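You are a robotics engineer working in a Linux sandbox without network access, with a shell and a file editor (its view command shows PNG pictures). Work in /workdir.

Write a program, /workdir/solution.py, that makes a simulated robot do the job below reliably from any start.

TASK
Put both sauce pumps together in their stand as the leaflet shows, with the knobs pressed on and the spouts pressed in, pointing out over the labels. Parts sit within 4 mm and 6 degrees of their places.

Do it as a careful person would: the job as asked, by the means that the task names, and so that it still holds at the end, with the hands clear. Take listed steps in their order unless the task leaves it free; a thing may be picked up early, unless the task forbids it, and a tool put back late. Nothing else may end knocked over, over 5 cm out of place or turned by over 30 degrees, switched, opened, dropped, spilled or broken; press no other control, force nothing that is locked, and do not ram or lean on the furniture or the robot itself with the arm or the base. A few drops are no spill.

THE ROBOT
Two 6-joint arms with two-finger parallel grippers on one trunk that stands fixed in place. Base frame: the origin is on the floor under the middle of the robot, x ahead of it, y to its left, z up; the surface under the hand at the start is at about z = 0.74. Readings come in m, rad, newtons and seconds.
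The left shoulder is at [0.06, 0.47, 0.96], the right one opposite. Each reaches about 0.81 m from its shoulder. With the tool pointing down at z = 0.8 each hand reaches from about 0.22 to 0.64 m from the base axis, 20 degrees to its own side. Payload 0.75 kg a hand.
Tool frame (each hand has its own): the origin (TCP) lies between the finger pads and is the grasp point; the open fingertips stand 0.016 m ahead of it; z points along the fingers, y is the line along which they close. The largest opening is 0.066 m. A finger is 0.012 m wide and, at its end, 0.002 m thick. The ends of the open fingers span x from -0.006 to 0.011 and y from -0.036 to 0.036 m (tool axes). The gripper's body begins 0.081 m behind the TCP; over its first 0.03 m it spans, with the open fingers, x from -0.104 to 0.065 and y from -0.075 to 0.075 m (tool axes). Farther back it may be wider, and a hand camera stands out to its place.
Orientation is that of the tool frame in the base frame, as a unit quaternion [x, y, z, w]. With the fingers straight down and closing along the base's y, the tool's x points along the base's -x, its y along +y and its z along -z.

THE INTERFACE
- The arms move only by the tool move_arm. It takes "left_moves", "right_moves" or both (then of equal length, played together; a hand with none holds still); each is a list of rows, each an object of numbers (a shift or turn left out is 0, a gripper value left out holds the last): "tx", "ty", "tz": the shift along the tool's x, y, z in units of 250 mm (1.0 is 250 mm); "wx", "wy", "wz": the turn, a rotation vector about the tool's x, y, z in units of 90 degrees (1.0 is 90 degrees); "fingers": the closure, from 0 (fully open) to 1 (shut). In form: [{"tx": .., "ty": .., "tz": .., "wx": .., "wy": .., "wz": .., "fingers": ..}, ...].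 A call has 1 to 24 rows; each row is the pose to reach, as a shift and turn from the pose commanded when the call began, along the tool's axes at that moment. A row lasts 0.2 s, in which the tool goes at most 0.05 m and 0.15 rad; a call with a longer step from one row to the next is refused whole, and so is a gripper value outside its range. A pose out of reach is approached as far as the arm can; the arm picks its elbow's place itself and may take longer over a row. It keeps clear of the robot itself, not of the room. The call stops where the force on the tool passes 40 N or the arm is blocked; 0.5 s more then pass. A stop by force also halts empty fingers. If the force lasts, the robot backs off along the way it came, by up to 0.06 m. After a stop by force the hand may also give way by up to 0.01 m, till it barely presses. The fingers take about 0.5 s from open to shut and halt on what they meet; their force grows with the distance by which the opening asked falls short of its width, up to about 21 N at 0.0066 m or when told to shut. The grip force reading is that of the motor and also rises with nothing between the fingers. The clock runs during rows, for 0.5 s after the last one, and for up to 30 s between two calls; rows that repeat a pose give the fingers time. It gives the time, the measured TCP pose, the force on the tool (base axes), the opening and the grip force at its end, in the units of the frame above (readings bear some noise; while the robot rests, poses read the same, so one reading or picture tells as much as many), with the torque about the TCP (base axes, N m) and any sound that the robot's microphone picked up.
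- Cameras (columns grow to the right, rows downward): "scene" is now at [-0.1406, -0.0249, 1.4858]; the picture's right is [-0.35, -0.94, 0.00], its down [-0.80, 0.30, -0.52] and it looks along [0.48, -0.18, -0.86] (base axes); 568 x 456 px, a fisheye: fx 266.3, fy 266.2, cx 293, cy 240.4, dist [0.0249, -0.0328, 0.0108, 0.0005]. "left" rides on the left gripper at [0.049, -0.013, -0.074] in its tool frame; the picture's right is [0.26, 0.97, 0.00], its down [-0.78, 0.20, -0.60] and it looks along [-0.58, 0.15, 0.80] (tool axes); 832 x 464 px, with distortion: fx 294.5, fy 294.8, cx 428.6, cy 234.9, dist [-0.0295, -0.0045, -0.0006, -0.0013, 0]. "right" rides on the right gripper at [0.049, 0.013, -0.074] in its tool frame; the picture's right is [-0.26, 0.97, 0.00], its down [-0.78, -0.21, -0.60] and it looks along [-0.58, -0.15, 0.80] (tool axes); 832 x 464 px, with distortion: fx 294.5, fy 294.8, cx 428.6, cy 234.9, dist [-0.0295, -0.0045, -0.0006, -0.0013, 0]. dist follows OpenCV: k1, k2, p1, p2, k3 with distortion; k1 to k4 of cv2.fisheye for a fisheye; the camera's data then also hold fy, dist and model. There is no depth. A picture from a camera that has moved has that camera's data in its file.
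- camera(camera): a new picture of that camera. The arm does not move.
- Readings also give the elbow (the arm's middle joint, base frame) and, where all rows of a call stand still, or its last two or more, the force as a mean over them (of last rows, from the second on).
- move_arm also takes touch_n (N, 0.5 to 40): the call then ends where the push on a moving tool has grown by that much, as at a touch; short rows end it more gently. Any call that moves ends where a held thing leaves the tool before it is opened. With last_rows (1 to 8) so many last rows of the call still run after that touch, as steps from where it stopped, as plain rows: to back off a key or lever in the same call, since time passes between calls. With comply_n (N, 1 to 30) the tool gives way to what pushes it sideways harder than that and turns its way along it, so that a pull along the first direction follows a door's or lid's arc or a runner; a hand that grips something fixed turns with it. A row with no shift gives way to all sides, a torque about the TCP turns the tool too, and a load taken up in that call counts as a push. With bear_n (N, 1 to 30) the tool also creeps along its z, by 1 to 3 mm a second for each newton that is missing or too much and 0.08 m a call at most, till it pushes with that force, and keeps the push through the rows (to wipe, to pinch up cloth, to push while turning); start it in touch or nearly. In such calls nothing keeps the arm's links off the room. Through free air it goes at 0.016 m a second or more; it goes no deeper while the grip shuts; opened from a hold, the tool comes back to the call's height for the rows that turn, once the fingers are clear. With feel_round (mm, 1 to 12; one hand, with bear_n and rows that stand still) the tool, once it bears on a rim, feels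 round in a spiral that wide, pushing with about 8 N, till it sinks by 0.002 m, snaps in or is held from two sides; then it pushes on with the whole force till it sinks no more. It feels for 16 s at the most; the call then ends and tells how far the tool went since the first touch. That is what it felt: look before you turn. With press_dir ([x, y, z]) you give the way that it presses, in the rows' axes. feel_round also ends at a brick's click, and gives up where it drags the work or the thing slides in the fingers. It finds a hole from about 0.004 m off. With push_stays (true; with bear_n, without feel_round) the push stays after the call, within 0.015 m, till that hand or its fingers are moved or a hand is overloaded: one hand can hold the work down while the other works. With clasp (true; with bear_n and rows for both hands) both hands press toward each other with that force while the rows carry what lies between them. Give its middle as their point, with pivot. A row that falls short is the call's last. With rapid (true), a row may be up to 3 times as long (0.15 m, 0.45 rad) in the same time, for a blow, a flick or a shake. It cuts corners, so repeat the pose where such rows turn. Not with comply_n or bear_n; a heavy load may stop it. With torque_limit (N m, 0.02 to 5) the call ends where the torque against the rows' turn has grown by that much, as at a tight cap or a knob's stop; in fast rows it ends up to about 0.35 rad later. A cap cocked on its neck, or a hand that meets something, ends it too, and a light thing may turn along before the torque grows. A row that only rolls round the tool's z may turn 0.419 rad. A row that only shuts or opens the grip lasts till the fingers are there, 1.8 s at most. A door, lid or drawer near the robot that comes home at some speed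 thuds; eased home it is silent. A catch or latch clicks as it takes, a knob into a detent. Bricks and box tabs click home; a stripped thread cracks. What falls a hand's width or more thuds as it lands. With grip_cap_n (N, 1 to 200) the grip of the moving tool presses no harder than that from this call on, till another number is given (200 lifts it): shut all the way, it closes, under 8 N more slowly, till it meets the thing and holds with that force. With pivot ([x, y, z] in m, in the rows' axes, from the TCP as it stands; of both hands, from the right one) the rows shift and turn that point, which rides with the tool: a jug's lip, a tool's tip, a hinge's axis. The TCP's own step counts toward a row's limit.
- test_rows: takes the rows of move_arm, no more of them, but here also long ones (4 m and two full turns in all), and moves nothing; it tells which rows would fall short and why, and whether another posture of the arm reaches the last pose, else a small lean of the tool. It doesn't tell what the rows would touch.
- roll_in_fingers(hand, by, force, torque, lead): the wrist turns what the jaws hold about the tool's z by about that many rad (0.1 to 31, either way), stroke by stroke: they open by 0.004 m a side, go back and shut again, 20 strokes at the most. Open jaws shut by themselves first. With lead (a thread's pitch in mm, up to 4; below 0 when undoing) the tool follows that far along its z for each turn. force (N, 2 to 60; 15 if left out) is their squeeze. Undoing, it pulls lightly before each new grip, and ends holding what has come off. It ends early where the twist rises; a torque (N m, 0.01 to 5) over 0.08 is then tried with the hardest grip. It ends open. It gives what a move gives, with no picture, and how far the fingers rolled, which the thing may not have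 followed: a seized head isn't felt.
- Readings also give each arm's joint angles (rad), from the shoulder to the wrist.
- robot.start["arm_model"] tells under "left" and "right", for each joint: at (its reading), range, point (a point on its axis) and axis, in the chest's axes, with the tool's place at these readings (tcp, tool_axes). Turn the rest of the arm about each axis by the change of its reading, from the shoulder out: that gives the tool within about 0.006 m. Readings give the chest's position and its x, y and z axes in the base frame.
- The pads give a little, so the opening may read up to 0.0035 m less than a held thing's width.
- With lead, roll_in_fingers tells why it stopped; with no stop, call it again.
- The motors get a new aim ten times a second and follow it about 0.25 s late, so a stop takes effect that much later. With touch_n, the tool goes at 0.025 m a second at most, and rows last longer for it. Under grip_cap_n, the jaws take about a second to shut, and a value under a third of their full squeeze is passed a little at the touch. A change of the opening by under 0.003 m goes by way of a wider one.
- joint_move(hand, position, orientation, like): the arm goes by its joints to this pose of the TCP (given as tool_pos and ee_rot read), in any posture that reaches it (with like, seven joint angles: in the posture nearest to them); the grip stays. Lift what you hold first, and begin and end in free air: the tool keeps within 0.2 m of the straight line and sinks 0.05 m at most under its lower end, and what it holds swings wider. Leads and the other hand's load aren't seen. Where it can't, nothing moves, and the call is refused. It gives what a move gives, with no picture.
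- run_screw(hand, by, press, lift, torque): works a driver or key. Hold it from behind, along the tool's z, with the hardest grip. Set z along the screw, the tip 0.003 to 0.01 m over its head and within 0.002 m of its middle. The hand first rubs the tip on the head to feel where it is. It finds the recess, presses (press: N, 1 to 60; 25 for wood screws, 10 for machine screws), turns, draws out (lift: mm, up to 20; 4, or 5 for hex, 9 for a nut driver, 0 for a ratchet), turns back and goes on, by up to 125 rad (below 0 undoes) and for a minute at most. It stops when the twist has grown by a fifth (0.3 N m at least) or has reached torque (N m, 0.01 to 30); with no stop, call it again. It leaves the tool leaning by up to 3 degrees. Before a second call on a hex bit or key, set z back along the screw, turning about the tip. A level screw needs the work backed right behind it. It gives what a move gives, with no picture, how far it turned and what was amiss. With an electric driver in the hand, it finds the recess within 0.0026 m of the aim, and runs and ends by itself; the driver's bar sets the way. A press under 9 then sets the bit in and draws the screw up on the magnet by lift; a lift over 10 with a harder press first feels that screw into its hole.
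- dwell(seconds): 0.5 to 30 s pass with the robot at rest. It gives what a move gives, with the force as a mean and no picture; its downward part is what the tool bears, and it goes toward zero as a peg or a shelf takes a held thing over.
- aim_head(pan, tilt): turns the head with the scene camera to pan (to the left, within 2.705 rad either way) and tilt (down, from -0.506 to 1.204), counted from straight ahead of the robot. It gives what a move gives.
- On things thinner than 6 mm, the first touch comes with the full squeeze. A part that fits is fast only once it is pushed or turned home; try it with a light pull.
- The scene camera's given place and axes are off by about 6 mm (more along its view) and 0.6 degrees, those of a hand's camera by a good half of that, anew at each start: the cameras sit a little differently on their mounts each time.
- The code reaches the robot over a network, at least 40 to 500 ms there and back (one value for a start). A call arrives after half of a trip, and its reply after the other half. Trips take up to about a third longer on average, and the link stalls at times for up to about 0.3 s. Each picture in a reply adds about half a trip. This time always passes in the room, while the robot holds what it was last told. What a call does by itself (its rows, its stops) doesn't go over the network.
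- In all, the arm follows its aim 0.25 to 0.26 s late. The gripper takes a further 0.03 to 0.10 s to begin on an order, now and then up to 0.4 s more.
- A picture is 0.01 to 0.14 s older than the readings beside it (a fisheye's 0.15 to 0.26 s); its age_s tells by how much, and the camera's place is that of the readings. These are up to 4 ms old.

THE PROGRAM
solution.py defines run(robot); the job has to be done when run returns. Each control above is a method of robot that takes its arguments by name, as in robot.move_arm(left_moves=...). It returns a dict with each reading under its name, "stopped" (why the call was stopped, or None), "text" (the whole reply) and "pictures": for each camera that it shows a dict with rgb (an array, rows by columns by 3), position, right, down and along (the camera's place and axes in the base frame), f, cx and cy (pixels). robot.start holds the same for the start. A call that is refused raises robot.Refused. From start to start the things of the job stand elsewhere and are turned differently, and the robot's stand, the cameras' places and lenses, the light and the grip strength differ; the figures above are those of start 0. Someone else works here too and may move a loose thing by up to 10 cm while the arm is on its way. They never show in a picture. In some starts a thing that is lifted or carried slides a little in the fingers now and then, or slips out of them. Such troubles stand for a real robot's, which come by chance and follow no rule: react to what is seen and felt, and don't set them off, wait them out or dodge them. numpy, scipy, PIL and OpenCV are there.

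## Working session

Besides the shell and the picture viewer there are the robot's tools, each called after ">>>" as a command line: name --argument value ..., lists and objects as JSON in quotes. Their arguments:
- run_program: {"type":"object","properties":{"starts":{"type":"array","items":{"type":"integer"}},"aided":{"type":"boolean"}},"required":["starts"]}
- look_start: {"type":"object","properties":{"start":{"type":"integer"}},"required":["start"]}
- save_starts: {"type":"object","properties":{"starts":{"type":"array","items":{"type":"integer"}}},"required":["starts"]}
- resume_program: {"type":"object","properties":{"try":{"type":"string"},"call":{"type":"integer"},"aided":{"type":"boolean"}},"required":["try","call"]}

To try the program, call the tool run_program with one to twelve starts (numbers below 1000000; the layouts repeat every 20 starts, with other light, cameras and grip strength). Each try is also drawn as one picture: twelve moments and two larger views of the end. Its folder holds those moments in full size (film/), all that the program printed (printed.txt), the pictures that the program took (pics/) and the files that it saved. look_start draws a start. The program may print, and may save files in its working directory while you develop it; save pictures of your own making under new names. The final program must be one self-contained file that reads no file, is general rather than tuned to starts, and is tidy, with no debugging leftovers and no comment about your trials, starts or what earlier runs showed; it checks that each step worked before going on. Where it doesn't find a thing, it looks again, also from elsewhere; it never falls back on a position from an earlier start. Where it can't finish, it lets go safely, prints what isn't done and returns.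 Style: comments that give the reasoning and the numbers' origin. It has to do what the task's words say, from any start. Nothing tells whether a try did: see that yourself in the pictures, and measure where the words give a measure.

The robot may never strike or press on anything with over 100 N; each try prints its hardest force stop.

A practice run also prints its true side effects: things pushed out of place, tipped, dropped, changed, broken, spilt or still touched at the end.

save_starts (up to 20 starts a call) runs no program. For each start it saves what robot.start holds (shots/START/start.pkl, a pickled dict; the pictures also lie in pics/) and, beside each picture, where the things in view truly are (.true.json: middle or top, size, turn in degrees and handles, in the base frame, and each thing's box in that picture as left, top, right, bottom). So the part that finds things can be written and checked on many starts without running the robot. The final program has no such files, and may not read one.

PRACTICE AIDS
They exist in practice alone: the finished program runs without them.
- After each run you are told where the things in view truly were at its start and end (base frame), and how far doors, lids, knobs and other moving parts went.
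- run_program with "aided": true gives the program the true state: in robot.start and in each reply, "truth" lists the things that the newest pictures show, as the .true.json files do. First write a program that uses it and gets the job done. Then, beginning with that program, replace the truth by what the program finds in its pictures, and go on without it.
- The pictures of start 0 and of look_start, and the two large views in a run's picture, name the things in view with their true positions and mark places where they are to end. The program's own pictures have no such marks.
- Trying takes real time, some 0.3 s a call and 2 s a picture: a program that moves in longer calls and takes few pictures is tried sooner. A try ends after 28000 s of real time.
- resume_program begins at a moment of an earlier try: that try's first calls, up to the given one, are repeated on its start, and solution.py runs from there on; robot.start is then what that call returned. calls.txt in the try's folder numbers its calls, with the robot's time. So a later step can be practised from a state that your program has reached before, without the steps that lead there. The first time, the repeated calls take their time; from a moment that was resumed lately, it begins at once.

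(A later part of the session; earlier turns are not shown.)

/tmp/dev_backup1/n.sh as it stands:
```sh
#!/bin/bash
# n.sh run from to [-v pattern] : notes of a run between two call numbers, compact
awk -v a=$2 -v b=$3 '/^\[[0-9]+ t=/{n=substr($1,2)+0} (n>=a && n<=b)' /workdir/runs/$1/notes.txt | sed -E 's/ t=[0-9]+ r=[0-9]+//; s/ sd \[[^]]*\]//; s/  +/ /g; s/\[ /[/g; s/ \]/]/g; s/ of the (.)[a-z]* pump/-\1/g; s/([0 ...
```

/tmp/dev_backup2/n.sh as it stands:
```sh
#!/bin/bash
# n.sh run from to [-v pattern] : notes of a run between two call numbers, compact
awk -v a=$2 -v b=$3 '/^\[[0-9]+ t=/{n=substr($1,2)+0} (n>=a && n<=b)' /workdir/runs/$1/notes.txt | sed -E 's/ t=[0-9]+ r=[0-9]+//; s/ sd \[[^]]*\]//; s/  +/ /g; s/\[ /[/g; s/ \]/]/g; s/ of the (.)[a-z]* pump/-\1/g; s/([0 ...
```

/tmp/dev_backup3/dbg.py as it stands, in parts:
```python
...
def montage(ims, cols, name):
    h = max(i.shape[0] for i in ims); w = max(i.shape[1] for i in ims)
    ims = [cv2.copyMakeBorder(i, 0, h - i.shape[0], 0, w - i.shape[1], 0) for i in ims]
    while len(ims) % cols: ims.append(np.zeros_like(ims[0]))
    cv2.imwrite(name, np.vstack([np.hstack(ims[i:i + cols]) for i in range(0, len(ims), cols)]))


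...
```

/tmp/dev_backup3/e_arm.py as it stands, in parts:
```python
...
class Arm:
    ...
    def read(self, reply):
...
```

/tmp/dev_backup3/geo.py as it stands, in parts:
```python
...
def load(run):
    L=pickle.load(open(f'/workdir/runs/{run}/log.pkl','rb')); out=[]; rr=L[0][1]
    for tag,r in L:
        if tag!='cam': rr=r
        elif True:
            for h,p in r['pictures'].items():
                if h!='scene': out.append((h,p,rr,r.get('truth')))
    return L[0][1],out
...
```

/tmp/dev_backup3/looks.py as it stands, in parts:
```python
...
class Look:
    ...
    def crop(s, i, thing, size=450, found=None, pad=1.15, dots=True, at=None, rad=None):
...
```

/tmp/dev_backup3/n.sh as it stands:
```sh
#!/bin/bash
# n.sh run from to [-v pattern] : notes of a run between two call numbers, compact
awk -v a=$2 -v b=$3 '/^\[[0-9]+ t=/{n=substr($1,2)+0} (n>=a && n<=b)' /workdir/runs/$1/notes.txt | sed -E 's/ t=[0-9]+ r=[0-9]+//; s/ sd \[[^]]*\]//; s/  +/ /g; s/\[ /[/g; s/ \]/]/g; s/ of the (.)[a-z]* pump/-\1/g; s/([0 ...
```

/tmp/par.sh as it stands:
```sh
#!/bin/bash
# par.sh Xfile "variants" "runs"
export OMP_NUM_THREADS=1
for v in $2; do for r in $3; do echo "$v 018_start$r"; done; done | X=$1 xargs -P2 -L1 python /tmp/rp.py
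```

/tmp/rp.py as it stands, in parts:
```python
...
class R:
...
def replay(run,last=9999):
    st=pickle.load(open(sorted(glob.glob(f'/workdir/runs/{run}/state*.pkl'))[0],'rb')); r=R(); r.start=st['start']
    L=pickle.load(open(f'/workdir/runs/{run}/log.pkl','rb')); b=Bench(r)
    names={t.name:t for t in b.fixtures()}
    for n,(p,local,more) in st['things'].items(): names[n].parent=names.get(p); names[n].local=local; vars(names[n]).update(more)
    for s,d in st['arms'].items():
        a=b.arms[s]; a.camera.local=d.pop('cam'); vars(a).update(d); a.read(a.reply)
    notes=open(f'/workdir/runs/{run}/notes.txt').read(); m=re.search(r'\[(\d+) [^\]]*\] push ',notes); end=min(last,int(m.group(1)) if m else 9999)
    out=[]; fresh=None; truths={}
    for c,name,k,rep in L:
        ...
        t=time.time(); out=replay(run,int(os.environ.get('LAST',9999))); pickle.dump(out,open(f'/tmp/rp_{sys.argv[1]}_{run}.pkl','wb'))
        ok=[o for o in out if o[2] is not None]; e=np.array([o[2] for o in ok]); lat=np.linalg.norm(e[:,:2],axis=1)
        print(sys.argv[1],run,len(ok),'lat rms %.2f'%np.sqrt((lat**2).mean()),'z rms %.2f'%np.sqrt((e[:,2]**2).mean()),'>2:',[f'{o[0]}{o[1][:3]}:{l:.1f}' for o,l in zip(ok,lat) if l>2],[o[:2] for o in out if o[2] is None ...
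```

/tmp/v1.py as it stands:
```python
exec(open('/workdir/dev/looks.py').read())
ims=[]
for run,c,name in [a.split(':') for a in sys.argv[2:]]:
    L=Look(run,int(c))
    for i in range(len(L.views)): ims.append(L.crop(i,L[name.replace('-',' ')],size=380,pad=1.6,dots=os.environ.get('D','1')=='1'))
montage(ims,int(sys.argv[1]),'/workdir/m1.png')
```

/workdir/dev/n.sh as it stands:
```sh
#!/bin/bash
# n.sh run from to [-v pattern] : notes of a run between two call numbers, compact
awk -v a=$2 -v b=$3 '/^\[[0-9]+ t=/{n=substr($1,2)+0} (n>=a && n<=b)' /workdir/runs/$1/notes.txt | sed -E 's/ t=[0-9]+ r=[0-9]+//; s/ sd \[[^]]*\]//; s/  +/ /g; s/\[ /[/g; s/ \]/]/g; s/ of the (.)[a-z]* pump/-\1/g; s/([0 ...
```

```bash
cd /workdir/dev; python - <<'E'
import pickle,glob
for run in ('018_start10','018_start15'):
    L=pickle.load(open(f'/workdir/runs/{run}/log.pkl','rb'))
    for i,(c,n,k,r) in enumerate(L):
        if r.get('stopped'):
            for c,n,k,r in L[i-3:i+2]: print(run[4:],c,n,{a:(len(b),round(b[0]['fingers'],2),round(b[-1]['fingers'],2)) if isinstance(b,list) else b for a,b in k.items()},r.get('left_finger_gap'),r.get('right_finger_gap'),r.get('stopped'),r.get('heard'))
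            print()
E
./n.sh 018_start10 20 50 'hand \[|needed|  all|truth|File|raise|\^\^|Traceback|self\.|return|Fitting|grip \[|run_path|^$' | cut -c1-150; cat /tmp/p1.txt | tail -2
```

```text
start10 44 camera {'camera': 'left'} None None None None
start10 45 move_arm {'left_moves': (6, 0.0, 0.0)} 0.0657 0.0659 None None
start10 46 move_arm {'left_moves': (2, 1.0, 1.0)} 0.0553 0.0659 None None
start10 47 move_arm {'left_moves': (6, 1.0, 1.0)} 0.0 0.0659 stopped in row 6 (left hand): the held thing left the tool; the commanded pose is now the measured one None
start10 48 move_arm {'left_moves': (3, 1.0, 1.0)} 0.0 0.0659 None None

start15 137 move_arm {'right_moves': (4, np.float64(0.31), np.float64(0.31))} 0.0661 0.0454 None None
start15 138 move_arm {'right_moves': (2, 1.0, 1.0)} 0.0661 0.0305 None None
start15 139 move_arm {'right_moves': (6, 1.0, 1.0)} 0.0661 0.0002 None None
start15 140 move_arm {'left_moves': (3, 0.0, 0.0)} 0.0661 0.0002 stopped in row 1 (right hand): the held thing left the tool; the commanded pose is now the measured one None
start15 141 move_arm {'left_moves': (3, 0.0, 0.0)} 0.0661 0.0002 None None

start15 675 move_arm {'left_moves': (3, np.float64(0.3), np.float64(0.3))} 0.0458 0.0659 None None
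start15 676 move_arm {'left_moves': (3, np.float64(0.3), np.float64(0.3))} 0.0458 0.0659 None None
start15 677 move_arm {'left_moves': (2, 1.0, 1.0)} 0.0299 0.0659 None None
start15 678 move_arm {'left_moves': (6, 1.0, 1.0)} 0.0 0.0659 stopped in row 6 (left hand): the held thing left the tool; the commanded pose is now the measured one None
start15 679 move_arm {'left_moves': (3, 1.0, 1.0)} 0.0 0.0659 stopped in row 1 (left hand): the held thing left the tool; the commanded pose is now the measured one None

start15 676 move_arm {'left_moves': (3, np.float64(0.3), np.float64(0.3))} 0.0458 0.0659 None None
start15 677 move_arm {'left_moves': (2, 1.0, 1.0)} 0.0299 0.0659 None None
start15 678 move_arm {'left_moves': (6, 1.0, 1.0)} 0.0 0.0659 stopped in row 6 (left hand): the held thing left the tool; the commanded pose is now the measured one None
start15 679 move_arm {'left_moves': (3, 1.0, 1.0)} 0.0 0.0659 stopped in row 1 (left hand): the held thing left the tool; the commanded pose is now the measured one None
start15 680 move_arm {'left_moves': (3, 1.0, 1.0)} 0.0 0.0659 None None

[20] gap 0.0417
[21] pull [-86.9 2.1 0.1 0.1 0.0 1.0] [16.6, 4.4, -6.2] [77.3 -32.8 17.4 21.6 -0.2 -14.7]
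[22] pull [-67.3 2.0 0. 0.1 0.0 -0.3] [14.1, 4.8, -5.1] [80.2 -26.6 6.1 22.0 5.9 -7.3]
[23] pull [-48.5 1.3 -0.1 0.3 -0.0 -0.3] [14.2, 3.8, -5.8] [83.7 -25.6 5.1 21.0 5.5 2.3]
[24] pull [-29.4 0.1 -0.1 0.2 -0.1 0.1] [12.7, 1.5, -3.9] [85.7 -27.1 8.6 19.2 3.5 3.1]
[25] pull [-8.4 -0. -0.2 0.2 -0.1 0.4] [13.3, 2.3, -2.1] [84.0 -26.8 9.3 19.0 -0.0 -6.3]
[26] pull [2.1 -0.9 -0.5 0.2 -0.1 -0.1] [12.5, 3.5, -0.7] [79.6 -25.1 7.4 19.3 -0.7 -8.]
[33] stand [2.2 1.0 -0. 0. -0. 0.3] [0.7 584.1]
[33] saved state
[33] ===== jar-r
[33] plan left lean 20.0 [-0.3 1.0 0.8 0.1 0.9 -0.3] [-1.0 0.9 0.9 0.3 1.0 -1.1]
[36] jar-r [0.6 -0.7 0. 0. 0. -0.1] [0.0 289.6]
[36] TROUBLE 0 the jar-r is not where it was
 grasp(bench, arm, part, hold)
 bench.look([arm], part.at, [part], {part: part.doubt})
[36] all 
[40] hunt jar-r 24 trials [0.7 0.7 0.2 0.2 0.2 0.2 0.2 0.2] [626.0 330.4 743.9] [0.0 -0.6]
[40] ===== jar-r
[40] plan left lean 10.0 [-0.2 1.0 0.8 0.0 1.1 -0.2] [-0.9 1.0 0.8 0.1 1.2 -1.0]
[42] jar-r [0.2 -0.0 -0.3 0.0 0.2 -0.0] [0.8 373.5]
[44] jar-r [0.3 -0.0 -0.3 -0.0 0.0 -0.0] [0.7 394.6]
[45] reach [-0.6 -0.2 -1.1]
[45] at grasp [-0.6 -0.2 -1.1 -0.0 -0. -0.0]
[46] gap 0.0553 moved [-0.5 -0.2 -1.1 -0.0 -0.1 -0.0]
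[47] !!! stopped in row 6 (left hand): the held thing left the tool; the commanded pose is now the measured one
[47] TROUBLE 1 the jar-r is not where it was
[47] all 
CD 018_start20 55 lat rms 0.95 z rms 0.85 >2: ['186bal:2.1', '261spr:2.5'] [(388, 'missing lid of the yellow pump')] 141
CD 018_start11 76 lat rms 0.97 z rms 0.60 >2: ['273spr:2.1'] [(484, 'missing lid of the yellow pump')] 196
```

```bash
cat /tmp/st.py; python /tmp/st.py 018; tail -2 /tmp/p1.txt
```

```text
import re,sys,glob,numpy as np
np.set_printoptions(precision=2,suppress=True,linewidth=200)
def nums(s): return np.array([float(x) for x in re.findall(r'-?\d+\.?\d*(?:e-?\d+)?',s)])
R=[];D=[];need={};tries={};placed={};seen={}
for f in sorted(sum([glob.glob(f'/workdir/runs/{r}_*/notes.txt') for r in sys.argv[1:]],[])):
    kind='stand'
    for l in open(f):
        m=re.match(r'\[(\d+) t=\d+ r=\d+\] *(.*)',l)
        if not m: continue
        b=m[2]; tag=f.split('/')[3][:3]+':'+f.split('/')[3][9:]+':'+m[1]
        if b.startswith('====='): kind=b.split()[1]; tries.setdefault(kind,[]).append(0); phase='take'
        if b.startswith('lifted'): phase='fit'
        if b.startswith('above seat'): phase='insp'; seen.setdefault(kind,[]).append(nums(b))
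        if b.startswith('reach'): R.append(nums(b))
        if b.startswith('down 7.0'): v=nums(b); D.append(v[1:4]-[0,0,7]); tries[kind][-1]+=1
        if b.startswith('placed'): placed.setdefault(kind,[]).append(nums(b))
        if b.startswith('needed'):
            for n,v in re.findall(r'(\w+)(?: of the \w+ pump)? \[([^\]]*)\]',b): need.setdefault((kind if n!='stand' else '*',phase if kind!='stand' else '-',n),[]).append((*nums(v),tag))
R=np.array(R);D=np.array(D)
for n,A in(('reach',R),('hover',D)): print(n,len(A),'mean',A.mean(0),'p68',np.percentile(abs(A),68,axis=0),'p95',np.percentile(abs(A),95,axis=0),'max',abs(A).max(0))
print('hovers',{k:np.bincount(v).tolist() for k,v in tries.items()})
for k,v in placed.items(): print('placed',k,'mean',np.mean(v,0),'max',np.abs(v).max(0))
for k,v in need.items():
    v=sorted(v); print(k,len(v),'med %.2f w %.0f minw %.0f'%(np.median([x[0] for x in v]),np.median([x[1] for x in v]),min(x[1] for x in v)),' '.join('%.2f@%s'%(x[0],x[2]) for x in v[:4]))
reach 284 mean [ 0.2  -0.01  0.54] p68 [0.88 0.79 1.32] p95 [2.12 1.78 3.46] max [2.98 3.21 4.6 ]
hover 14 mean [ 0.71 -0.09  1.01] p68 [1.09 0.9  1.12] p95 [1.85 1.82 4.89] max [2.34 2.57 7.26]
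hovers {'jar': [28], 'barrel': [23, 3], 'ball': [26], 'spring': [32], 'piston': [23], 'lid': [19, 4], 'spout': [17, 5], 'knob': [23, 2]}
placed jar mean [-0.09 -0.68  0.   -0.23  0.16 -0.1 ] max [0.91 1.53 1.06 0.57 0.57 0.75]
placed barrel mean [-0.39  0.09  0.34  0.1   0.15  0.  ] max [0.77 0.67 0.91 0.41 0.45 0.  ]
placed piston mean [ 0.02 -0.02 -0.02  0.18  0.06  0.  ] max [0.64 0.43 0.4  0.67 0.59 0.  ]
placed lid mean [ 0.41 -0.14  0.12  0.21 -0.2   0.26] max [1.06 0.93 0.39 0.55 0.38 0.89]
placed spout mean [ 0.38 -0.08  0.45 -0.22 -0.29  0.23] max [0.91 0.39 1.07 1.23 2.45 1.28]
placed knob mean [-0.13 -0.02  0.18 -0.11  0.03  0.  ] max [0.77 1.38 0.9  1.27 2.   1.94]
('*', '-', 'stand') 42 med 0.72 w 231 minw 132 0.58@018:21:18 0.59@018:14:18 0.61@018:14:16 0.62@018:17:18
('jar', 'take', 'jar') 54 med 0.76 w 343 minw 262 0.02@018:10:36 0.04@018:16:68 0.19@018:14:66 0.67@018:15:40
('*', 'fit', 'stand') 708 med 0.76 w 708 minw 115 0.56@018:13:73 0.57@018:11:450 0.58@018:11:441 0.59@018:21:46
('jar', 'fit', 'jar') 72 med 0.72 w 439 minw 344 0.64@018:18:86 0.65@018:18:78 0.66@018:11:55 0.66@018:18:115
('*', 'insp', 'stand') 238 med 0.77 w 936 minw 302 0.66@018:13:120 0.68@018:18:122 0.70@018:19:96 0.70@018:21:338
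('jar', 'insp', 'jar') 24 med 0.82 w 259 minw 243 0.74@018:13:120 0.76@018:11:62 0.77@018:18:122 0.78@018:19:96
('barrel', 'take', 'barrel') 55 med 0.61 w 177 minw 90 0.44@018:21:133 0.46@018:21:95 0.48@018:20:131 0.49@018:15:134
('barrel', 'fit', 'barrel') 126 med 0.80 w 263 minw 92 0.68@018:11:115 0.69@018:21:142 0.70@018:14:123 0.70@018:13:145
('*', 'take', 'stand') 67 med 0.75 w 912 minw 442 0.56@018:11:490 0.56@018:11:493 0.59@018:11:481 0.60@018:11:476
('barrel', 'insp', 'barrel') 24 med 0.81 w 84 minw 78 0.77@018:21:169 0.78@018:15:195 0.78@018:16:176 0.78@018:21:130
('ball', 'take', 'ball') 62 med 0.99 w 24 minw 8 0.73@018:15:283 0.77@018:15:262 0.78@018:15:299 0.80@018:15:254
('ball', 'fit', 'ball') 94 med 0.77 w 35 minw 25 0.47@018:11:221 0.48@018:18:241 0.55@018:12:204 0.56@018:21:210
('spring', 'take', 'spring') 86 med 0.51 w 199 minw 129 0.20@018:17:402 0.22@018:17:385 0.23@018:17:374 0.24@018:17:379
('spring', 'fit', 'spring') 106 med 0.42 w 287 minw 181 0.29@018:17:303 0.29@018:15:390 0.30@018:20:261 0.31@018:21:271
('piston', 'take', 'piston') 47 med 0.83 w 119 minw 80 0.59@018:15:492 0.75@018:12:272 0.75@018:15:484 0.76@018:20:275
('piston', 'fit', 'piston') 72 med 0.69 w 183 minw 82 0.50@018:15:425 0.53@018:20:294 0.53@018:21:303 0.55@018:18:422
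('piston', 'insp', 'piston') 22 med 0.69 w 93 minw 85 0.62@018:20:301 0.62@018:13:358 0.62@018:11:333 0.64@018:21:338
('lid', 'take', 'lid') 53 med 0.86 w 254 minw 204 0.25@018:11:481 0.25@018:11:476 0.34@018:11:484 0.49@018:11:466
('lid', 'fit', 'lid') 132 med 0.75 w 312 minw 258 0.27@018:20:388 0.33@018:11:420 0.39@018:20:391 0.45@018:11:429
('lid', 'insp', 'lid') 22 med 0.81 w 263 minw 251 0.70@018:21:374 0.74@018:18:492 0.75@018:19:412 0.77@018:11:506
('spout', 'take', 'spout') 44 med 0.84 w 110 minw 88 0.71@018:21:440 0.71@018:18:560 0.72@018:13:461 0.78@018:21:442
('spout', 'fit', 'spout') 48 med 0.81 w 103 minw 75 0.71@018:21:448 0.71@018:12:449 0.73@018:11:549 0.74@018:20:454
('spout', 'insp', 'spout') 22 med 0.82 w 117 minw 98 0.69@018:12:461 0.70@018:20:466 0.71@018:10:521 0.74@018:20:440
('knob', 'take', 'knob') 50 med 0.89 w 116 minw 87 0.77@018:12:464 0.79@018:15:644 0.80@018:20:469 0.81@018:21:465
('knob', 'fit', 'knob') 61 med 0.85 w 147 minw 119 0.75@018:20:480 0.78@018:12:475 0.80@018:11:609 0.80@018:11:580
('knob', 'insp', 'knob') 44 med 0.87 w 108 minw 73 0.79@018:15:776 0.82@018:20:492 0.82@018:21:539 0.82@018:20:518
('knob', 'insp', 'jar') 22 med 0.80 w 487 minw 422 0.75@018:13:566 0.77@018:15:776 0.78@018:11:644 0.79@018:20:544
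('knob', 'insp', 'lid') 22 med 0.76 w 306 minw 256 0.68@018:13:566 0.71@018:11:644 0.73@018:20:544 0.73@018:14:538
('knob', 'insp', 'spout') 22 med 0.74 w 98 minw 73 0.66@018:13:570 0.67@018:15:776 0.68@018:20:544 0.68@018:18:667
CD 018_start20 55 lat rms 0.95 z rms 0.85 >2: ['186bal:2.1', '261spr:2.5'] [(388, 'missing lid of the yellow pump')] 141
CD 018_start11 76 lat rms 0.97 z rms 0.60 >2: ['273spr:2.1'] [(484, 'missing lid of the yellow pump')] 196
```

```bash
cat /tmp/bash_jobs.1000/f9acf6018105/rc; ps aux | grep rp.py | head -3; cat /tmp/p1.txt | tail -5
```

```text
agent     7487  0.0  0.0   3528  2400 ?        S    01:52   0:00 xargs -P2 -L1 python /tmp/rp.py
agent     7629  0.0  0.0   4320  2628 ?        S    02:04   0:00 grep rp.py
C 018_start20 55 lat rms 1.03 z rms 0.79 >2: ['186bal:2.2', '261spr:2.9'] [(388, 'missing lid of the yellow pump')] 165
C 018_start11 77 lat rms 0.98 z rms 0.56 >2: ['267spr:2.0'] [] 226
CD 018_start20 55 lat rms 0.95 z rms 0.85 >2: ['186bal:2.1', '261spr:2.5'] [(388, 'missing lid of the yellow pump')] 141
CD 018_start11 76 lat rms 0.97 z rms 0.60 >2: ['273spr:2.1'] [(484, 'missing lid of the yellow pump')] 196
CDT 018_start20 55 lat rms 1.04 z rms 1.00 >2: ['186bal:2.3', '261spr:2.7', '401lid:2.1', '407lid:2.4'] [(388, 'missing lid of the yellow pump')] 150
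cat: /tmp/bash_jobs.1000/f9acf6018105/rc: No such file or directory
```

```bash
cd /tmp; python - <<'E'
s=open('/tmp/rp.py').read()
s=s.replace("""    st=pickle.load(open(sorted(glob.glob(f'/workdir/runs/{run}/state*.pkl'))[0],'rb')); r=R()""","""    sts=sorted(glob.glob(f'/workdir/runs/{run}/state*.pkl')); k0,k1=eval(os.environ.get('ST','0,16'))
    if len(sts)<=k0: return []
    if len(sts)>k1: last=min(last,int(sts[k1][-8:-4]))
    st=pickle.load(open(sts[k0],'rb')); r=R()""")
s=s.replace("        ok=[o for","        if not out: continue\n        ok=[o for")
open('/tmp/rp.py','w').write(s)
E
ST=10,12 /tmp/par.sh /tmp/vC.py "A D C CD" "10 12 13 14 16 18 19 21" > /tmp/p2.txt 2>&1 &
sleep 1; cd /workdir/dev; F='hand \[|  all|truth|File|raise|\^\^|Traceback|self\.|return|Fitting|grip \[|run_path|^$| down'; ./n.sh 018_start17 296 502 "$F" | sed -E 's/needed stand \[[^]]*\]/n/' | cut -c1-130 | grep -v "^ " | head -120
```

```text
[296] n spring-y [0.3 226.3]
[296] seen [0.4 -1.1 9.6] [1.9 -1.1 0.0] pad [-0.0 0.2 31.0]
[303] n spring-y [0.2 183.5]
[303] seen [2.8 3.0 -5.6] [-0.4 0.3 0.] pad [-0.0 0.1 28.7]
[303] TROUBLE 0 the spring-y does not enter the barrel-y
[303] all barrel [410 -101 797] t5; valve ball [412 -99 765] t53; spring [410 -101 854] t30
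[306] ===== spring-y
[306] plan right lean 9.0 [0.8 0.9 0.8 0.0 1.5 0.0] [0.8 0.9 0.9 0.0 1.4 0.0]
[309] n spring-y [0.3 245.0]
[309] seen [-1.2 -2.1 29.2] [-0.1 0.6 0.] pad [0.4 0.6 26.6]
[312] n spring-y [0.3 211.2]
[312] seen [0.2 -0.1 8.1] [-0.3 0.3 0.] pad [0.7 0.4 25.4]
[317] n spring-y [0.3 188.3]
[317] seen [3.4 3.5 0.6] [1.0 -0.9 0.0] pad [1.0 0.0 25.9]
[320] n spring-y [0.3 203.2]
[320] seen [-0.5 0.0 8.2] [0.9 -1.6 0.0] pad [1.6 -0.3 25.2]
[325] n spring-y [0.3 197.2]
[325] seen [1.4 2.9 -0.2] [0.4 -0.5 -0.] pad [1.6 -0.6 25.4]
[328] n spring-y [0.3 213.7]
[328] seen [-0.2 0.0 7.6] [0.0 -0.1 -0.] pad [1.7 -0.5 25.4]
[333] n spring-y [0.2 201.0]
[333] seen [1.7 2.3 0.8] [0.9 -1.3 0.] pad [1.9 -0.9 25.8]
[336] n spring-y [0.3 216.4]
[336] seen [0.5 -1.0 7.6] [-0.2 -0.3 0.] pad [2.2 -0.7 25.2]
[341] n spring-y [0.3 217.3]
[341] seen [1.1 2.5 -2.3] [-1.2 0.1 0.0] pad [2.1 -0.6 25.5]
[341] TROUBLE 1 the spring-y does not enter the barrel-y
[341] all barrel [411 -100 797] t3; valve ball [412 -99 765] t54; spring [409 -103 856] t45
[344] ===== spring-y
[344] plan right lean 11.0 [0.8 0.9 0.7 0.0 1.6 0.0] [0.8 0.9 0.8 0.0 1.4 0.0]
[347] n spring-y [0.2 275.7]
[347] seen [0.2 -4.2 28.1] [1.3 -0.1 -0.] pad [2.1 -0.6 25.5]
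[350] n spring-y [0.3 222.1]
[350] seen [1.7 0.5 6.5] [-0.6 0.2 0.0] pad [1.9 -0.7 25.9]
[355] n spring-y [0.2 209.]
[355] seen [1.3 1.7 -0.1] [1.4 -1.9 0.0] pad [2.4 -0.6 25.4]
[358] n spring-y [0.2 231.6]
[358] seen [0.3 -1.6 6.5] [-0.0 -0.9 -0.] pad [2.5 -0.9 25.3]
[363] n spring-y [0.2 219.9]
[363] seen [-0.1 -0.1 0.1] [0.4 -0.4 -0.] pad [2.8 -0.7 25.3]
[366] n spring-y [0.2 228.2]
[366] seen [0.2 -0.2 6.1] [0.3 -0.5 0.] pad [2.6 -0.8 25.9]
[371] n spring-y [0.2 213.2]
[371] seen [1.1 2.8 -2.2] [1.1 -0.7 0.0] pad [2.8 -1.1 26.]
[374] n spring-y [0.2 217.6]
[374] seen [-1.9 -1.4 6.3] [-1.1 1.4 0.0] pad [3.2 -1.0 25.9]
[379] n spring-y [0.2 219.5]
[379] seen [1.5 0.2 0.7] [0.2 -0.3 0.] pad [3.0 -0.9 25.7]
[379] TROUBLE 2 the spring-y does not enter the barrel-y
[379] all valve ball [412 -98 764] t57; spring [410 -105 862] t57
[382] ===== spring-y
[382] plan right lean 13.0 [0.8 0.9 0.6 0.0 1.7 0.0] [0.7 1. 0.8 0.1 1.5 0.2]
[385] n spring-y [0.2 259.4]
[385] seen [0.7 -0.8 27.5] [-0.2 -0.1 0.] pad [3.4 -0.8 24.9]
[388] n spring-y [0.2 211.5]
[388] seen [-2.0 0.1 6.6] [-0.1 0.7 0.] pad [4.4 -0.7 23.5]
[393] n spring-y [0.2 208.4]
[393] seen [2.0 1.0 2.9] [1.9 -3.0 0.0] pad [4.7 -0.7 22.1]
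[396] n spring-y [0.2 198.4]
[396] seen [4.2 0.6 5.0] [1.7 -2.5 0.0] pad [4.0 -0.7 23.2]
[402] n spring-y [0.2 185.6]
[402] TROUBLE 3 the spring-y is not where it was
[402] all valve ball [412 -98 764] t57; spring [409 -104 855] t75
[407] needed
[407] hunt spring-y 49 trials [0.2 0.2 0.2 0.2 0.2 0.2 0.2 0.2] [369.4 -107.2 888.9] [88.5 -60.5]
[409] needed
[428] needed
[428] hunt spring-y 1 trials [0.3] [290.1 -323.2 740.0] [1.6 1.7]
[428] hunt spring-y 24 trials [0.4 0.3 0.3 0.3 0.1 0.2 0.3 0.2] [319.5 -318.6 751.2] [93.3 12.0]
[428] ===== spring-y
[428] turn over right [0.2 -0.3 0.7] [90. -105. 11.7 15.]
[430] spring-y [-0.3 -0.1 0.7 0.1 1.0 0.4] [0.4 218.7]
[430] needed spring-y [0.4 218.7]
[432] spring-y [-0.3 0.1 -0.4 -0.2 0.1 -0.2] [0.3 308.4]
[432] needed spring-y [0.3 308.4]
[433] reach [-0.6 -1.0 -0.3]
[433] at grasp [-0.6 -1.0 -0.3 -0.0 0.2 -0.2]
[434] gap 0.0222 moved [-0.5 -1.2 -0.5 0. 0.2 0.0]
[435] lifted, gap 0.0222
[436] needed spring-y [0.4 356.0]
[438] needed
[444] TROUBLE 4 the spring-y is not where it was
[444] all spring [301 -328 751] t90
[449] needed
[449] hunt spring-y 1 trials [0.2] [277.1 -316.0 739.3] [0.5 -2.7]
[449] hunt spring-y 24 trials [0.3 0.3 0.4 0.0 0.1 0.1 0.1 0.1] [276.7 -343.2 751.7] [89.2 18.7]
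[449] ===== spring-y
[449] plan right lean 68.0 [0.7 0.6 1.9 -0.2 0.8 -0.3] [1.2 1.0 1.1 -1.1 1.4 2.2]
[452] spring-y [-1.6 0.6 -1.6 0.3 -0.2 -1.2] [0.4 212.8]
[452] needed spring-y [0.4 212.8]
[454] spring-y [0.8 0.3 -1.7 -1.7 0.3 0.5] [0.4 290.7]
[454] needed spring-y [0.4 290.7]
[455] reach [0.5 -0.3 4.3]
[456] reach [0.4 -0.2 4.3]
[457] reach [0.4 -0.2 4.3]
[458] reach [0.4 -0.2 4.3]
[458] at grasp [0.4 -0.2 4.3 -0.0 0.1 0.9]
[459] gap 0.0212 moved [-1.5 0.7 4.0 -0.3 0.3 1.3]
[460] lifted, gap 0.0212
[461] needed spring-y [0.4 337.2]
[465] n spring-y [0.3 459.3]
[465] seen [0.6 -3.9 24.6] [-0.8 0.8 0.0] pad [-9.8 -0.4 29.0]
[468] n spring-y [0.3 418.3]
[468] seen [-1.0 0.4 6.9] [-0.4 1.4 0.] pad [-8.5 -0.7 29.1]
[474] n spring-y [0.4 370.1]
[474] seen [2.9 0.9 -3.6] [-1.7 -1.3 -0.0] pad [-9.5 -0.8 29.]
[477] n spring-y [0.3 433.]
[477] seen [-1.1 0.1 8.4] [0.6 0.3 -0.] pad [-8.3 -0.5 29.0]
[483] n spring-y [0.4 359.1]
[483] seen [2.8 1.1 -3.6] [-0.7 -1.1 0.] pad [-9.0 -0.3 28.9]
[486] n spring-y [0.3 446.2]
[486] seen [-0.3 0.1 9.5] [-0.0 0.2 -0.] pad [-8.2 -0.6 29.0]
[493] n spring-y [0.4 343.0]
[493] seen [1.7 1.0 -3.7] [-0.1 -0.6 0.] pad [-9.0 -0.5 28.9]
[496] n spring-y [0.3 424.]
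[496] seen [0.0 0.5 8.7] [0.0 -0.1 0.] pad [-8.3 -0.4 28.9]
[502] n spring-y [0.3 370.9]
[502] seen [3.0 1.5 -3.5] [-0.2 -0.9 0.0] pad [-9.5 -0.5 28.5]
[502] TROUBLE 5 the spring-y does not enter the barrel-y
[502] all 
```

```bash
cd /workdir/dev; ./n.sh 018_start20 220 270 'hand \[|  all|truth|grip \[|^$' | cut -c1-130 | head -50; export OMP_NUM_THREADS=1; python /tmp/v1.py 4 018_start20:251:spring-yellow 018_start20:253:spring-yellow 018_start20:261:spring-yellow 018_start20:236:spring-red 018_start17:303:spring-yellow 018_start17:341:spring-yellow 018_start17:474:spring-yellow
```

```text
[222] needed stand [0.7 607.]
[222] ring -0.1
[222] all valve ball [419 -95 764] t146
[222] saved state
[222] ===== spring-r
[222] plan left lean 10.0 [-0.6 1.0 0.9 0.0 0.9 -0.0] [-0.9 0.9 0.8 -0.0 1.1 0.0]
[225] spring-r [0.9 0.1 -0. 0. -0. 0.0] [0.5 135.9]
[225] needed spring-r [0.5 135.9]
[227] spring-r [-0.4 -0.5 -0. -0. -0. 0.1] [0.5 227.8]
[227] needed spring-r [0.5 227.8]
[228] reach [-0.6 -0.1 0.7]
[228] at grasp [-0.6 -0.1 0.7 -0.1 0.3 -0.0]
[229] gap 0.0221 moved [-0.5 0.3 0.7 0.0 0.3 0.0]
[230] lifted, gap 0.0221
[233] needed stand [0.7 982.9] spring-r [0.4 352.7]
[233] seen [-2.9 1. 25.8] [-2.1 -1.2 -0.0] pad [0.3 -0.4 28.8]
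[234] down 0.0 [0.2 -0.1 -0.3] [-4.6 5.3 0.2]
[236] needed stand [0.7 962.5] spring-r [0.3 316.6]
[236] seen [-0.0 0.7 5.0] [2.3 1. -0.0] pad [-0.3 0.0 30.6]
[237] down 6.0 [0.5 -1.1 6.7] [5.3 -7.2 -0.1]
[238] down 0.0 [0.3 -1.3 3.2] [2.4 -3. 0.1]
[239] down 0.0 [0.3 -1.2 0.9] [0.8 -0.4 1.3]
[242] needed stand [0.7 968.1] spring-r [0.4 263.1]
[242] seen [0.8 -0.6 -13.7] [0.0 0.0 -0.] pad [-0.6 0.4 30.7]
[242] above seat [1.3 -1.8 52.2]
[247] needed stand [0.7 671.4]
[247] ring -0.0
[247] all valve ball [415 4 764] t29
[247] saved state
[247] ===== spring-y
[247] plan right lean 0.0 [0.4 0.9 1.1 0. 1.0 -0.0] [0.8 0.8 1.0 0. 1.2 -0.]
[250] spring-y [0.1 0.3 -0. -0. -0. -0.0] [0.5 151.8]
[250] needed spring-y [0.5 151.8]
[252] spring-y [-0.0 -0.1 -0. -0. -0. -0.2] [0.4 191.2]
[252] needed spring-y [0.4 191.2]
[253] reach [-1.5 -1.1 -0.5]
[253] at grasp [-1.5 -1.1 -0.5 0.0 0.3 0.0]
[254] gap 0.0223 moved [-1.7 -1.3 -0.4 -0.1 0.4 -0.0]
[255] lifted, gap 0.0223
[258] needed stand [0.7 813.8] spring-y [0.3 289.7]
[258] seen [-3.7 0.8 25.0] [-0.5 0.6 0.0] pad [-2.3 -1.1 29.5]
[259] down 0.0 [1.1 -0.7 0.3] [1.3 1.3 1.5]
[261] needed stand [0.8 841.1] spring-y [0.3 256.8]
[261] seen [2.3 0.7 6.7] [1.1 -1.0 0.] pad [-3.2 -1.9 29.6]
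[262] down 6.9 [0.6 -0.4 6.1] [-4. -4.5 -0.8]
[263] down 0.0 [0.4 0.6 0.7] [0.5 1.2 0.1]
[264] down 0.0 [0.3 0.0 0.6] [0.1 0.4 1.5]
[267] needed stand [0.7 808.1] spring-y [0.4 231.5]
[267] seen [0.5 1.5 -12.0] [1.1 -0.9 0.] pad [-3.0 -2.0 30.4]
[267] above seat [0.8 1.4 53.9]Traceback (most recent call last):
  File "/tmp/v1.py", line 4, in <module>
    L=Look(run,int(c))
  File "<string>", line 21, in __init__
FileNotFoundError: [Errno 2] No such file or directory: '/workdir/runs/018_start20/look0251.pkl'
```

View /workdir/m1.png

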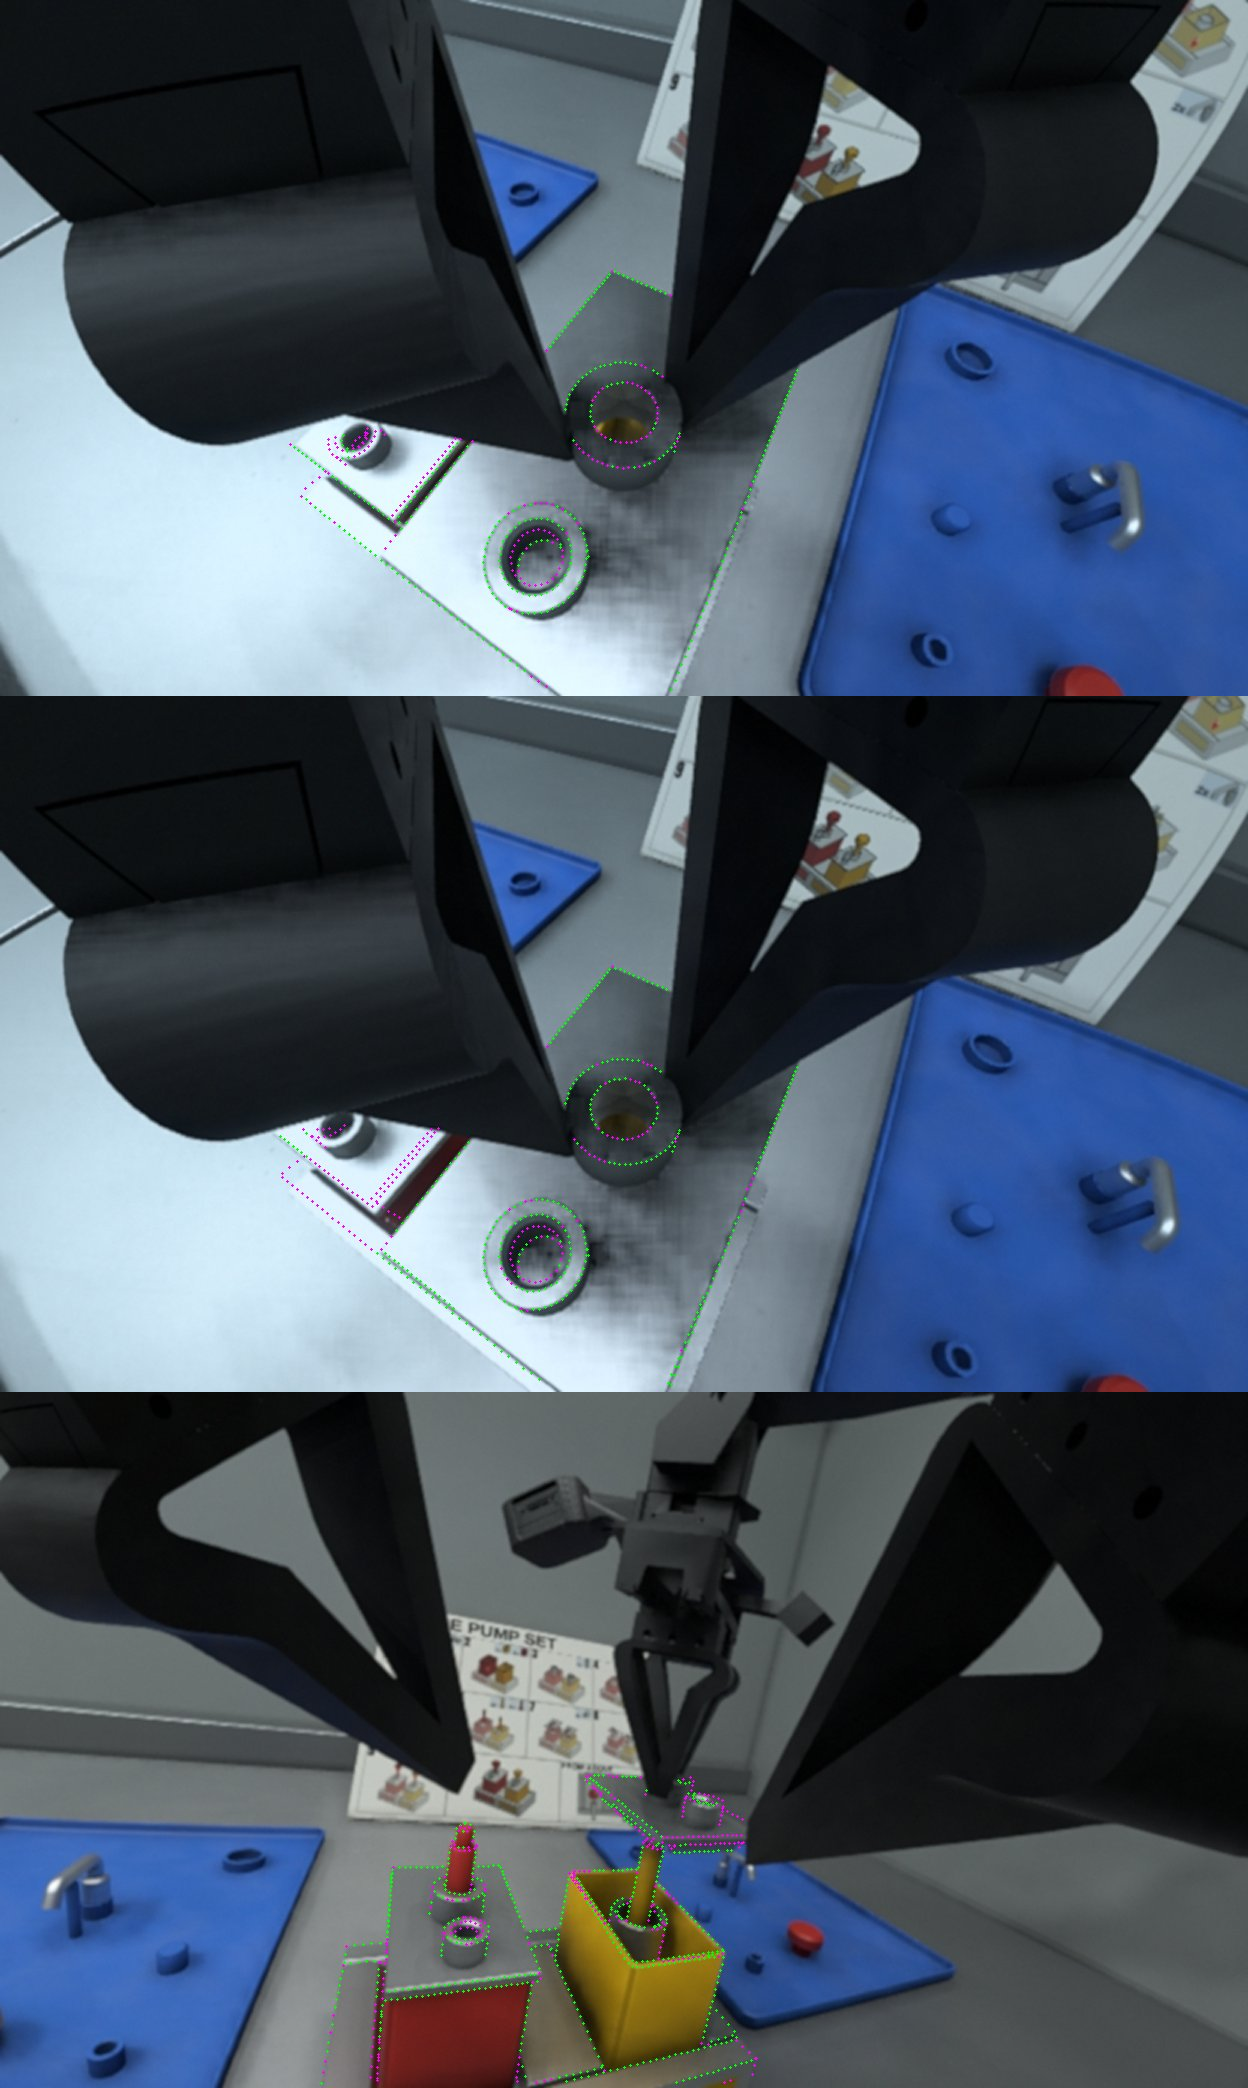

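```bash
cd /workdir/dev; export OMP_NUM_THREADS=1; sed -i 's/pad=1.6/pad=float(os.environ.get("P",1.6))/' /tmp/v1.py; P=1.2 python /tmp/v1.py 4 018_start20:227:spring-red 018_start20:252:spring-yellow 018_start20:261:spring-yellow 018_start20:236:spring-red 018_start17:303:spring-yellow 018_start17:341:spring-yellow 018_start17:474:spring-yellow && echo ok
```

```text
ok
```

View /workdir/m1.png

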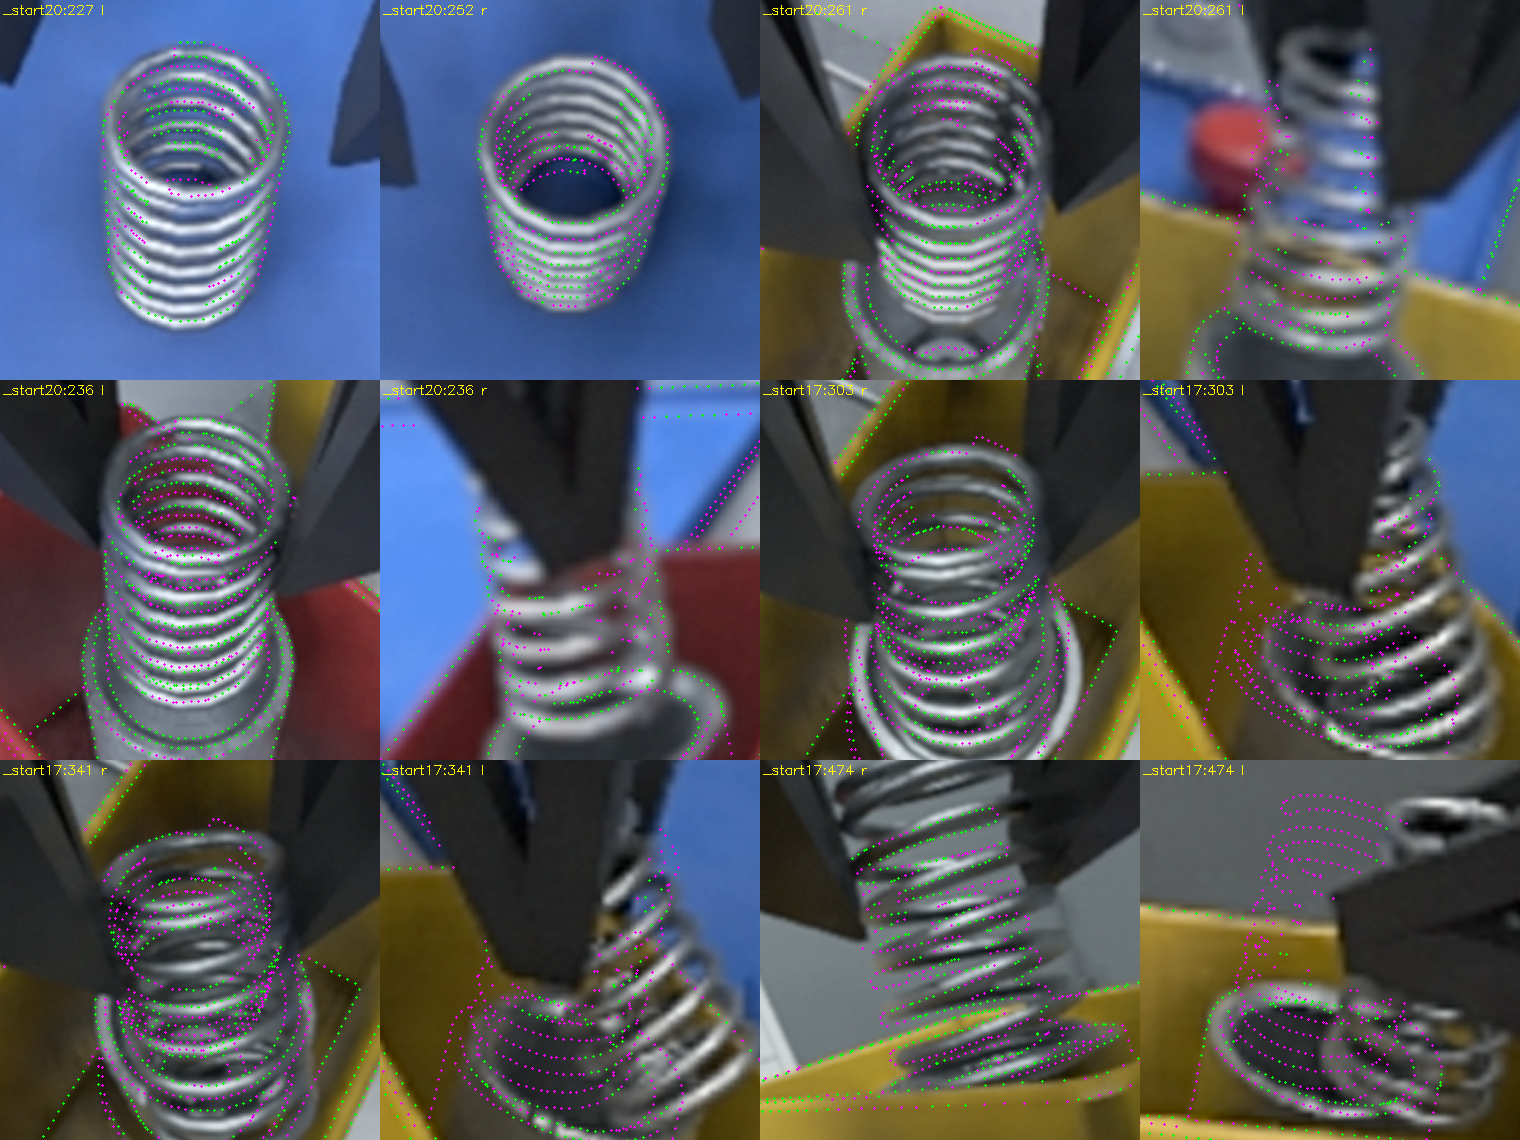

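```bash
cd /workdir/dev; export OMP_NUM_THREADS=1; cat > /tmp/v2.py <<'E'
exec(open('/workdir/dev/looks.py').read())
ims=[]
for run,c,name,i in [a.split(':') for a in sys.argv[2:]]:
    L=Look(run,int(c)); ims.append(L.crop(int(i),L[name.replace('-',' ')],size=500,pad=float(os.environ.get('P',1.3)),dots=os.environ.get('D','0')=='1'))
montage(ims,int(sys.argv[1]),'/workdir/m1.png')
E
python /tmp/v2.py 3 018_start17:432:spring-yellow:0 018_start17:454:spring-yellow:0 018_start17:461:spring-yellow:0 018_start17:465:spring-yellow:0 018_start20:233:spring-red:0 018_start20:227:spring-red:0; grep -n "def pipe" -A10 b_mesh.py; cat /tmp/p2.txt | cut -c1-170
```

```text
61:def pipe(path, radius, square_to, n):
62-    """Rings of a pipe along a path that never runs in the direction `square_to`."""
63-    path = np.array(path, float)
64-    ahead = unit(np.gradient(path, axis=0))
65-    first = unit(np.cross(square_to, ahead))
66-    a = np.arange(n)[:, None] * 2 * np.pi / n
67-    rings = [p + radius * (np.cos(a) * u + np.sin(a) * np.cross(t, u)) for p, t, u in zip(path, ahead, first)]
68-    return [np.tile(path[0], (n, 1))] + rings + [np.tile(path[-1], (n, 1))]
69-
70-
A 018_start10 10 lat rms 0.78 z rms 0.26 >2: [] [] 37
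A 018_start12 12 lat rms 0.84 z rms 0.64 >2: [] [] 43
A 018_start13 10 lat rms 1.36 z rms 0.50 >2: ['369lid:2.4'] [] 33
A 018_start14 10 lat rms 0.81 z rms 0.49 >2: [] [] 32
A 018_start18 10 lat rms 1.24 z rms 0.33 >2: [] [] 29
A 018_start16 16 lat rms 1.31 z rms 0.57 >2: ['391lid:2.8'] [] 39
```

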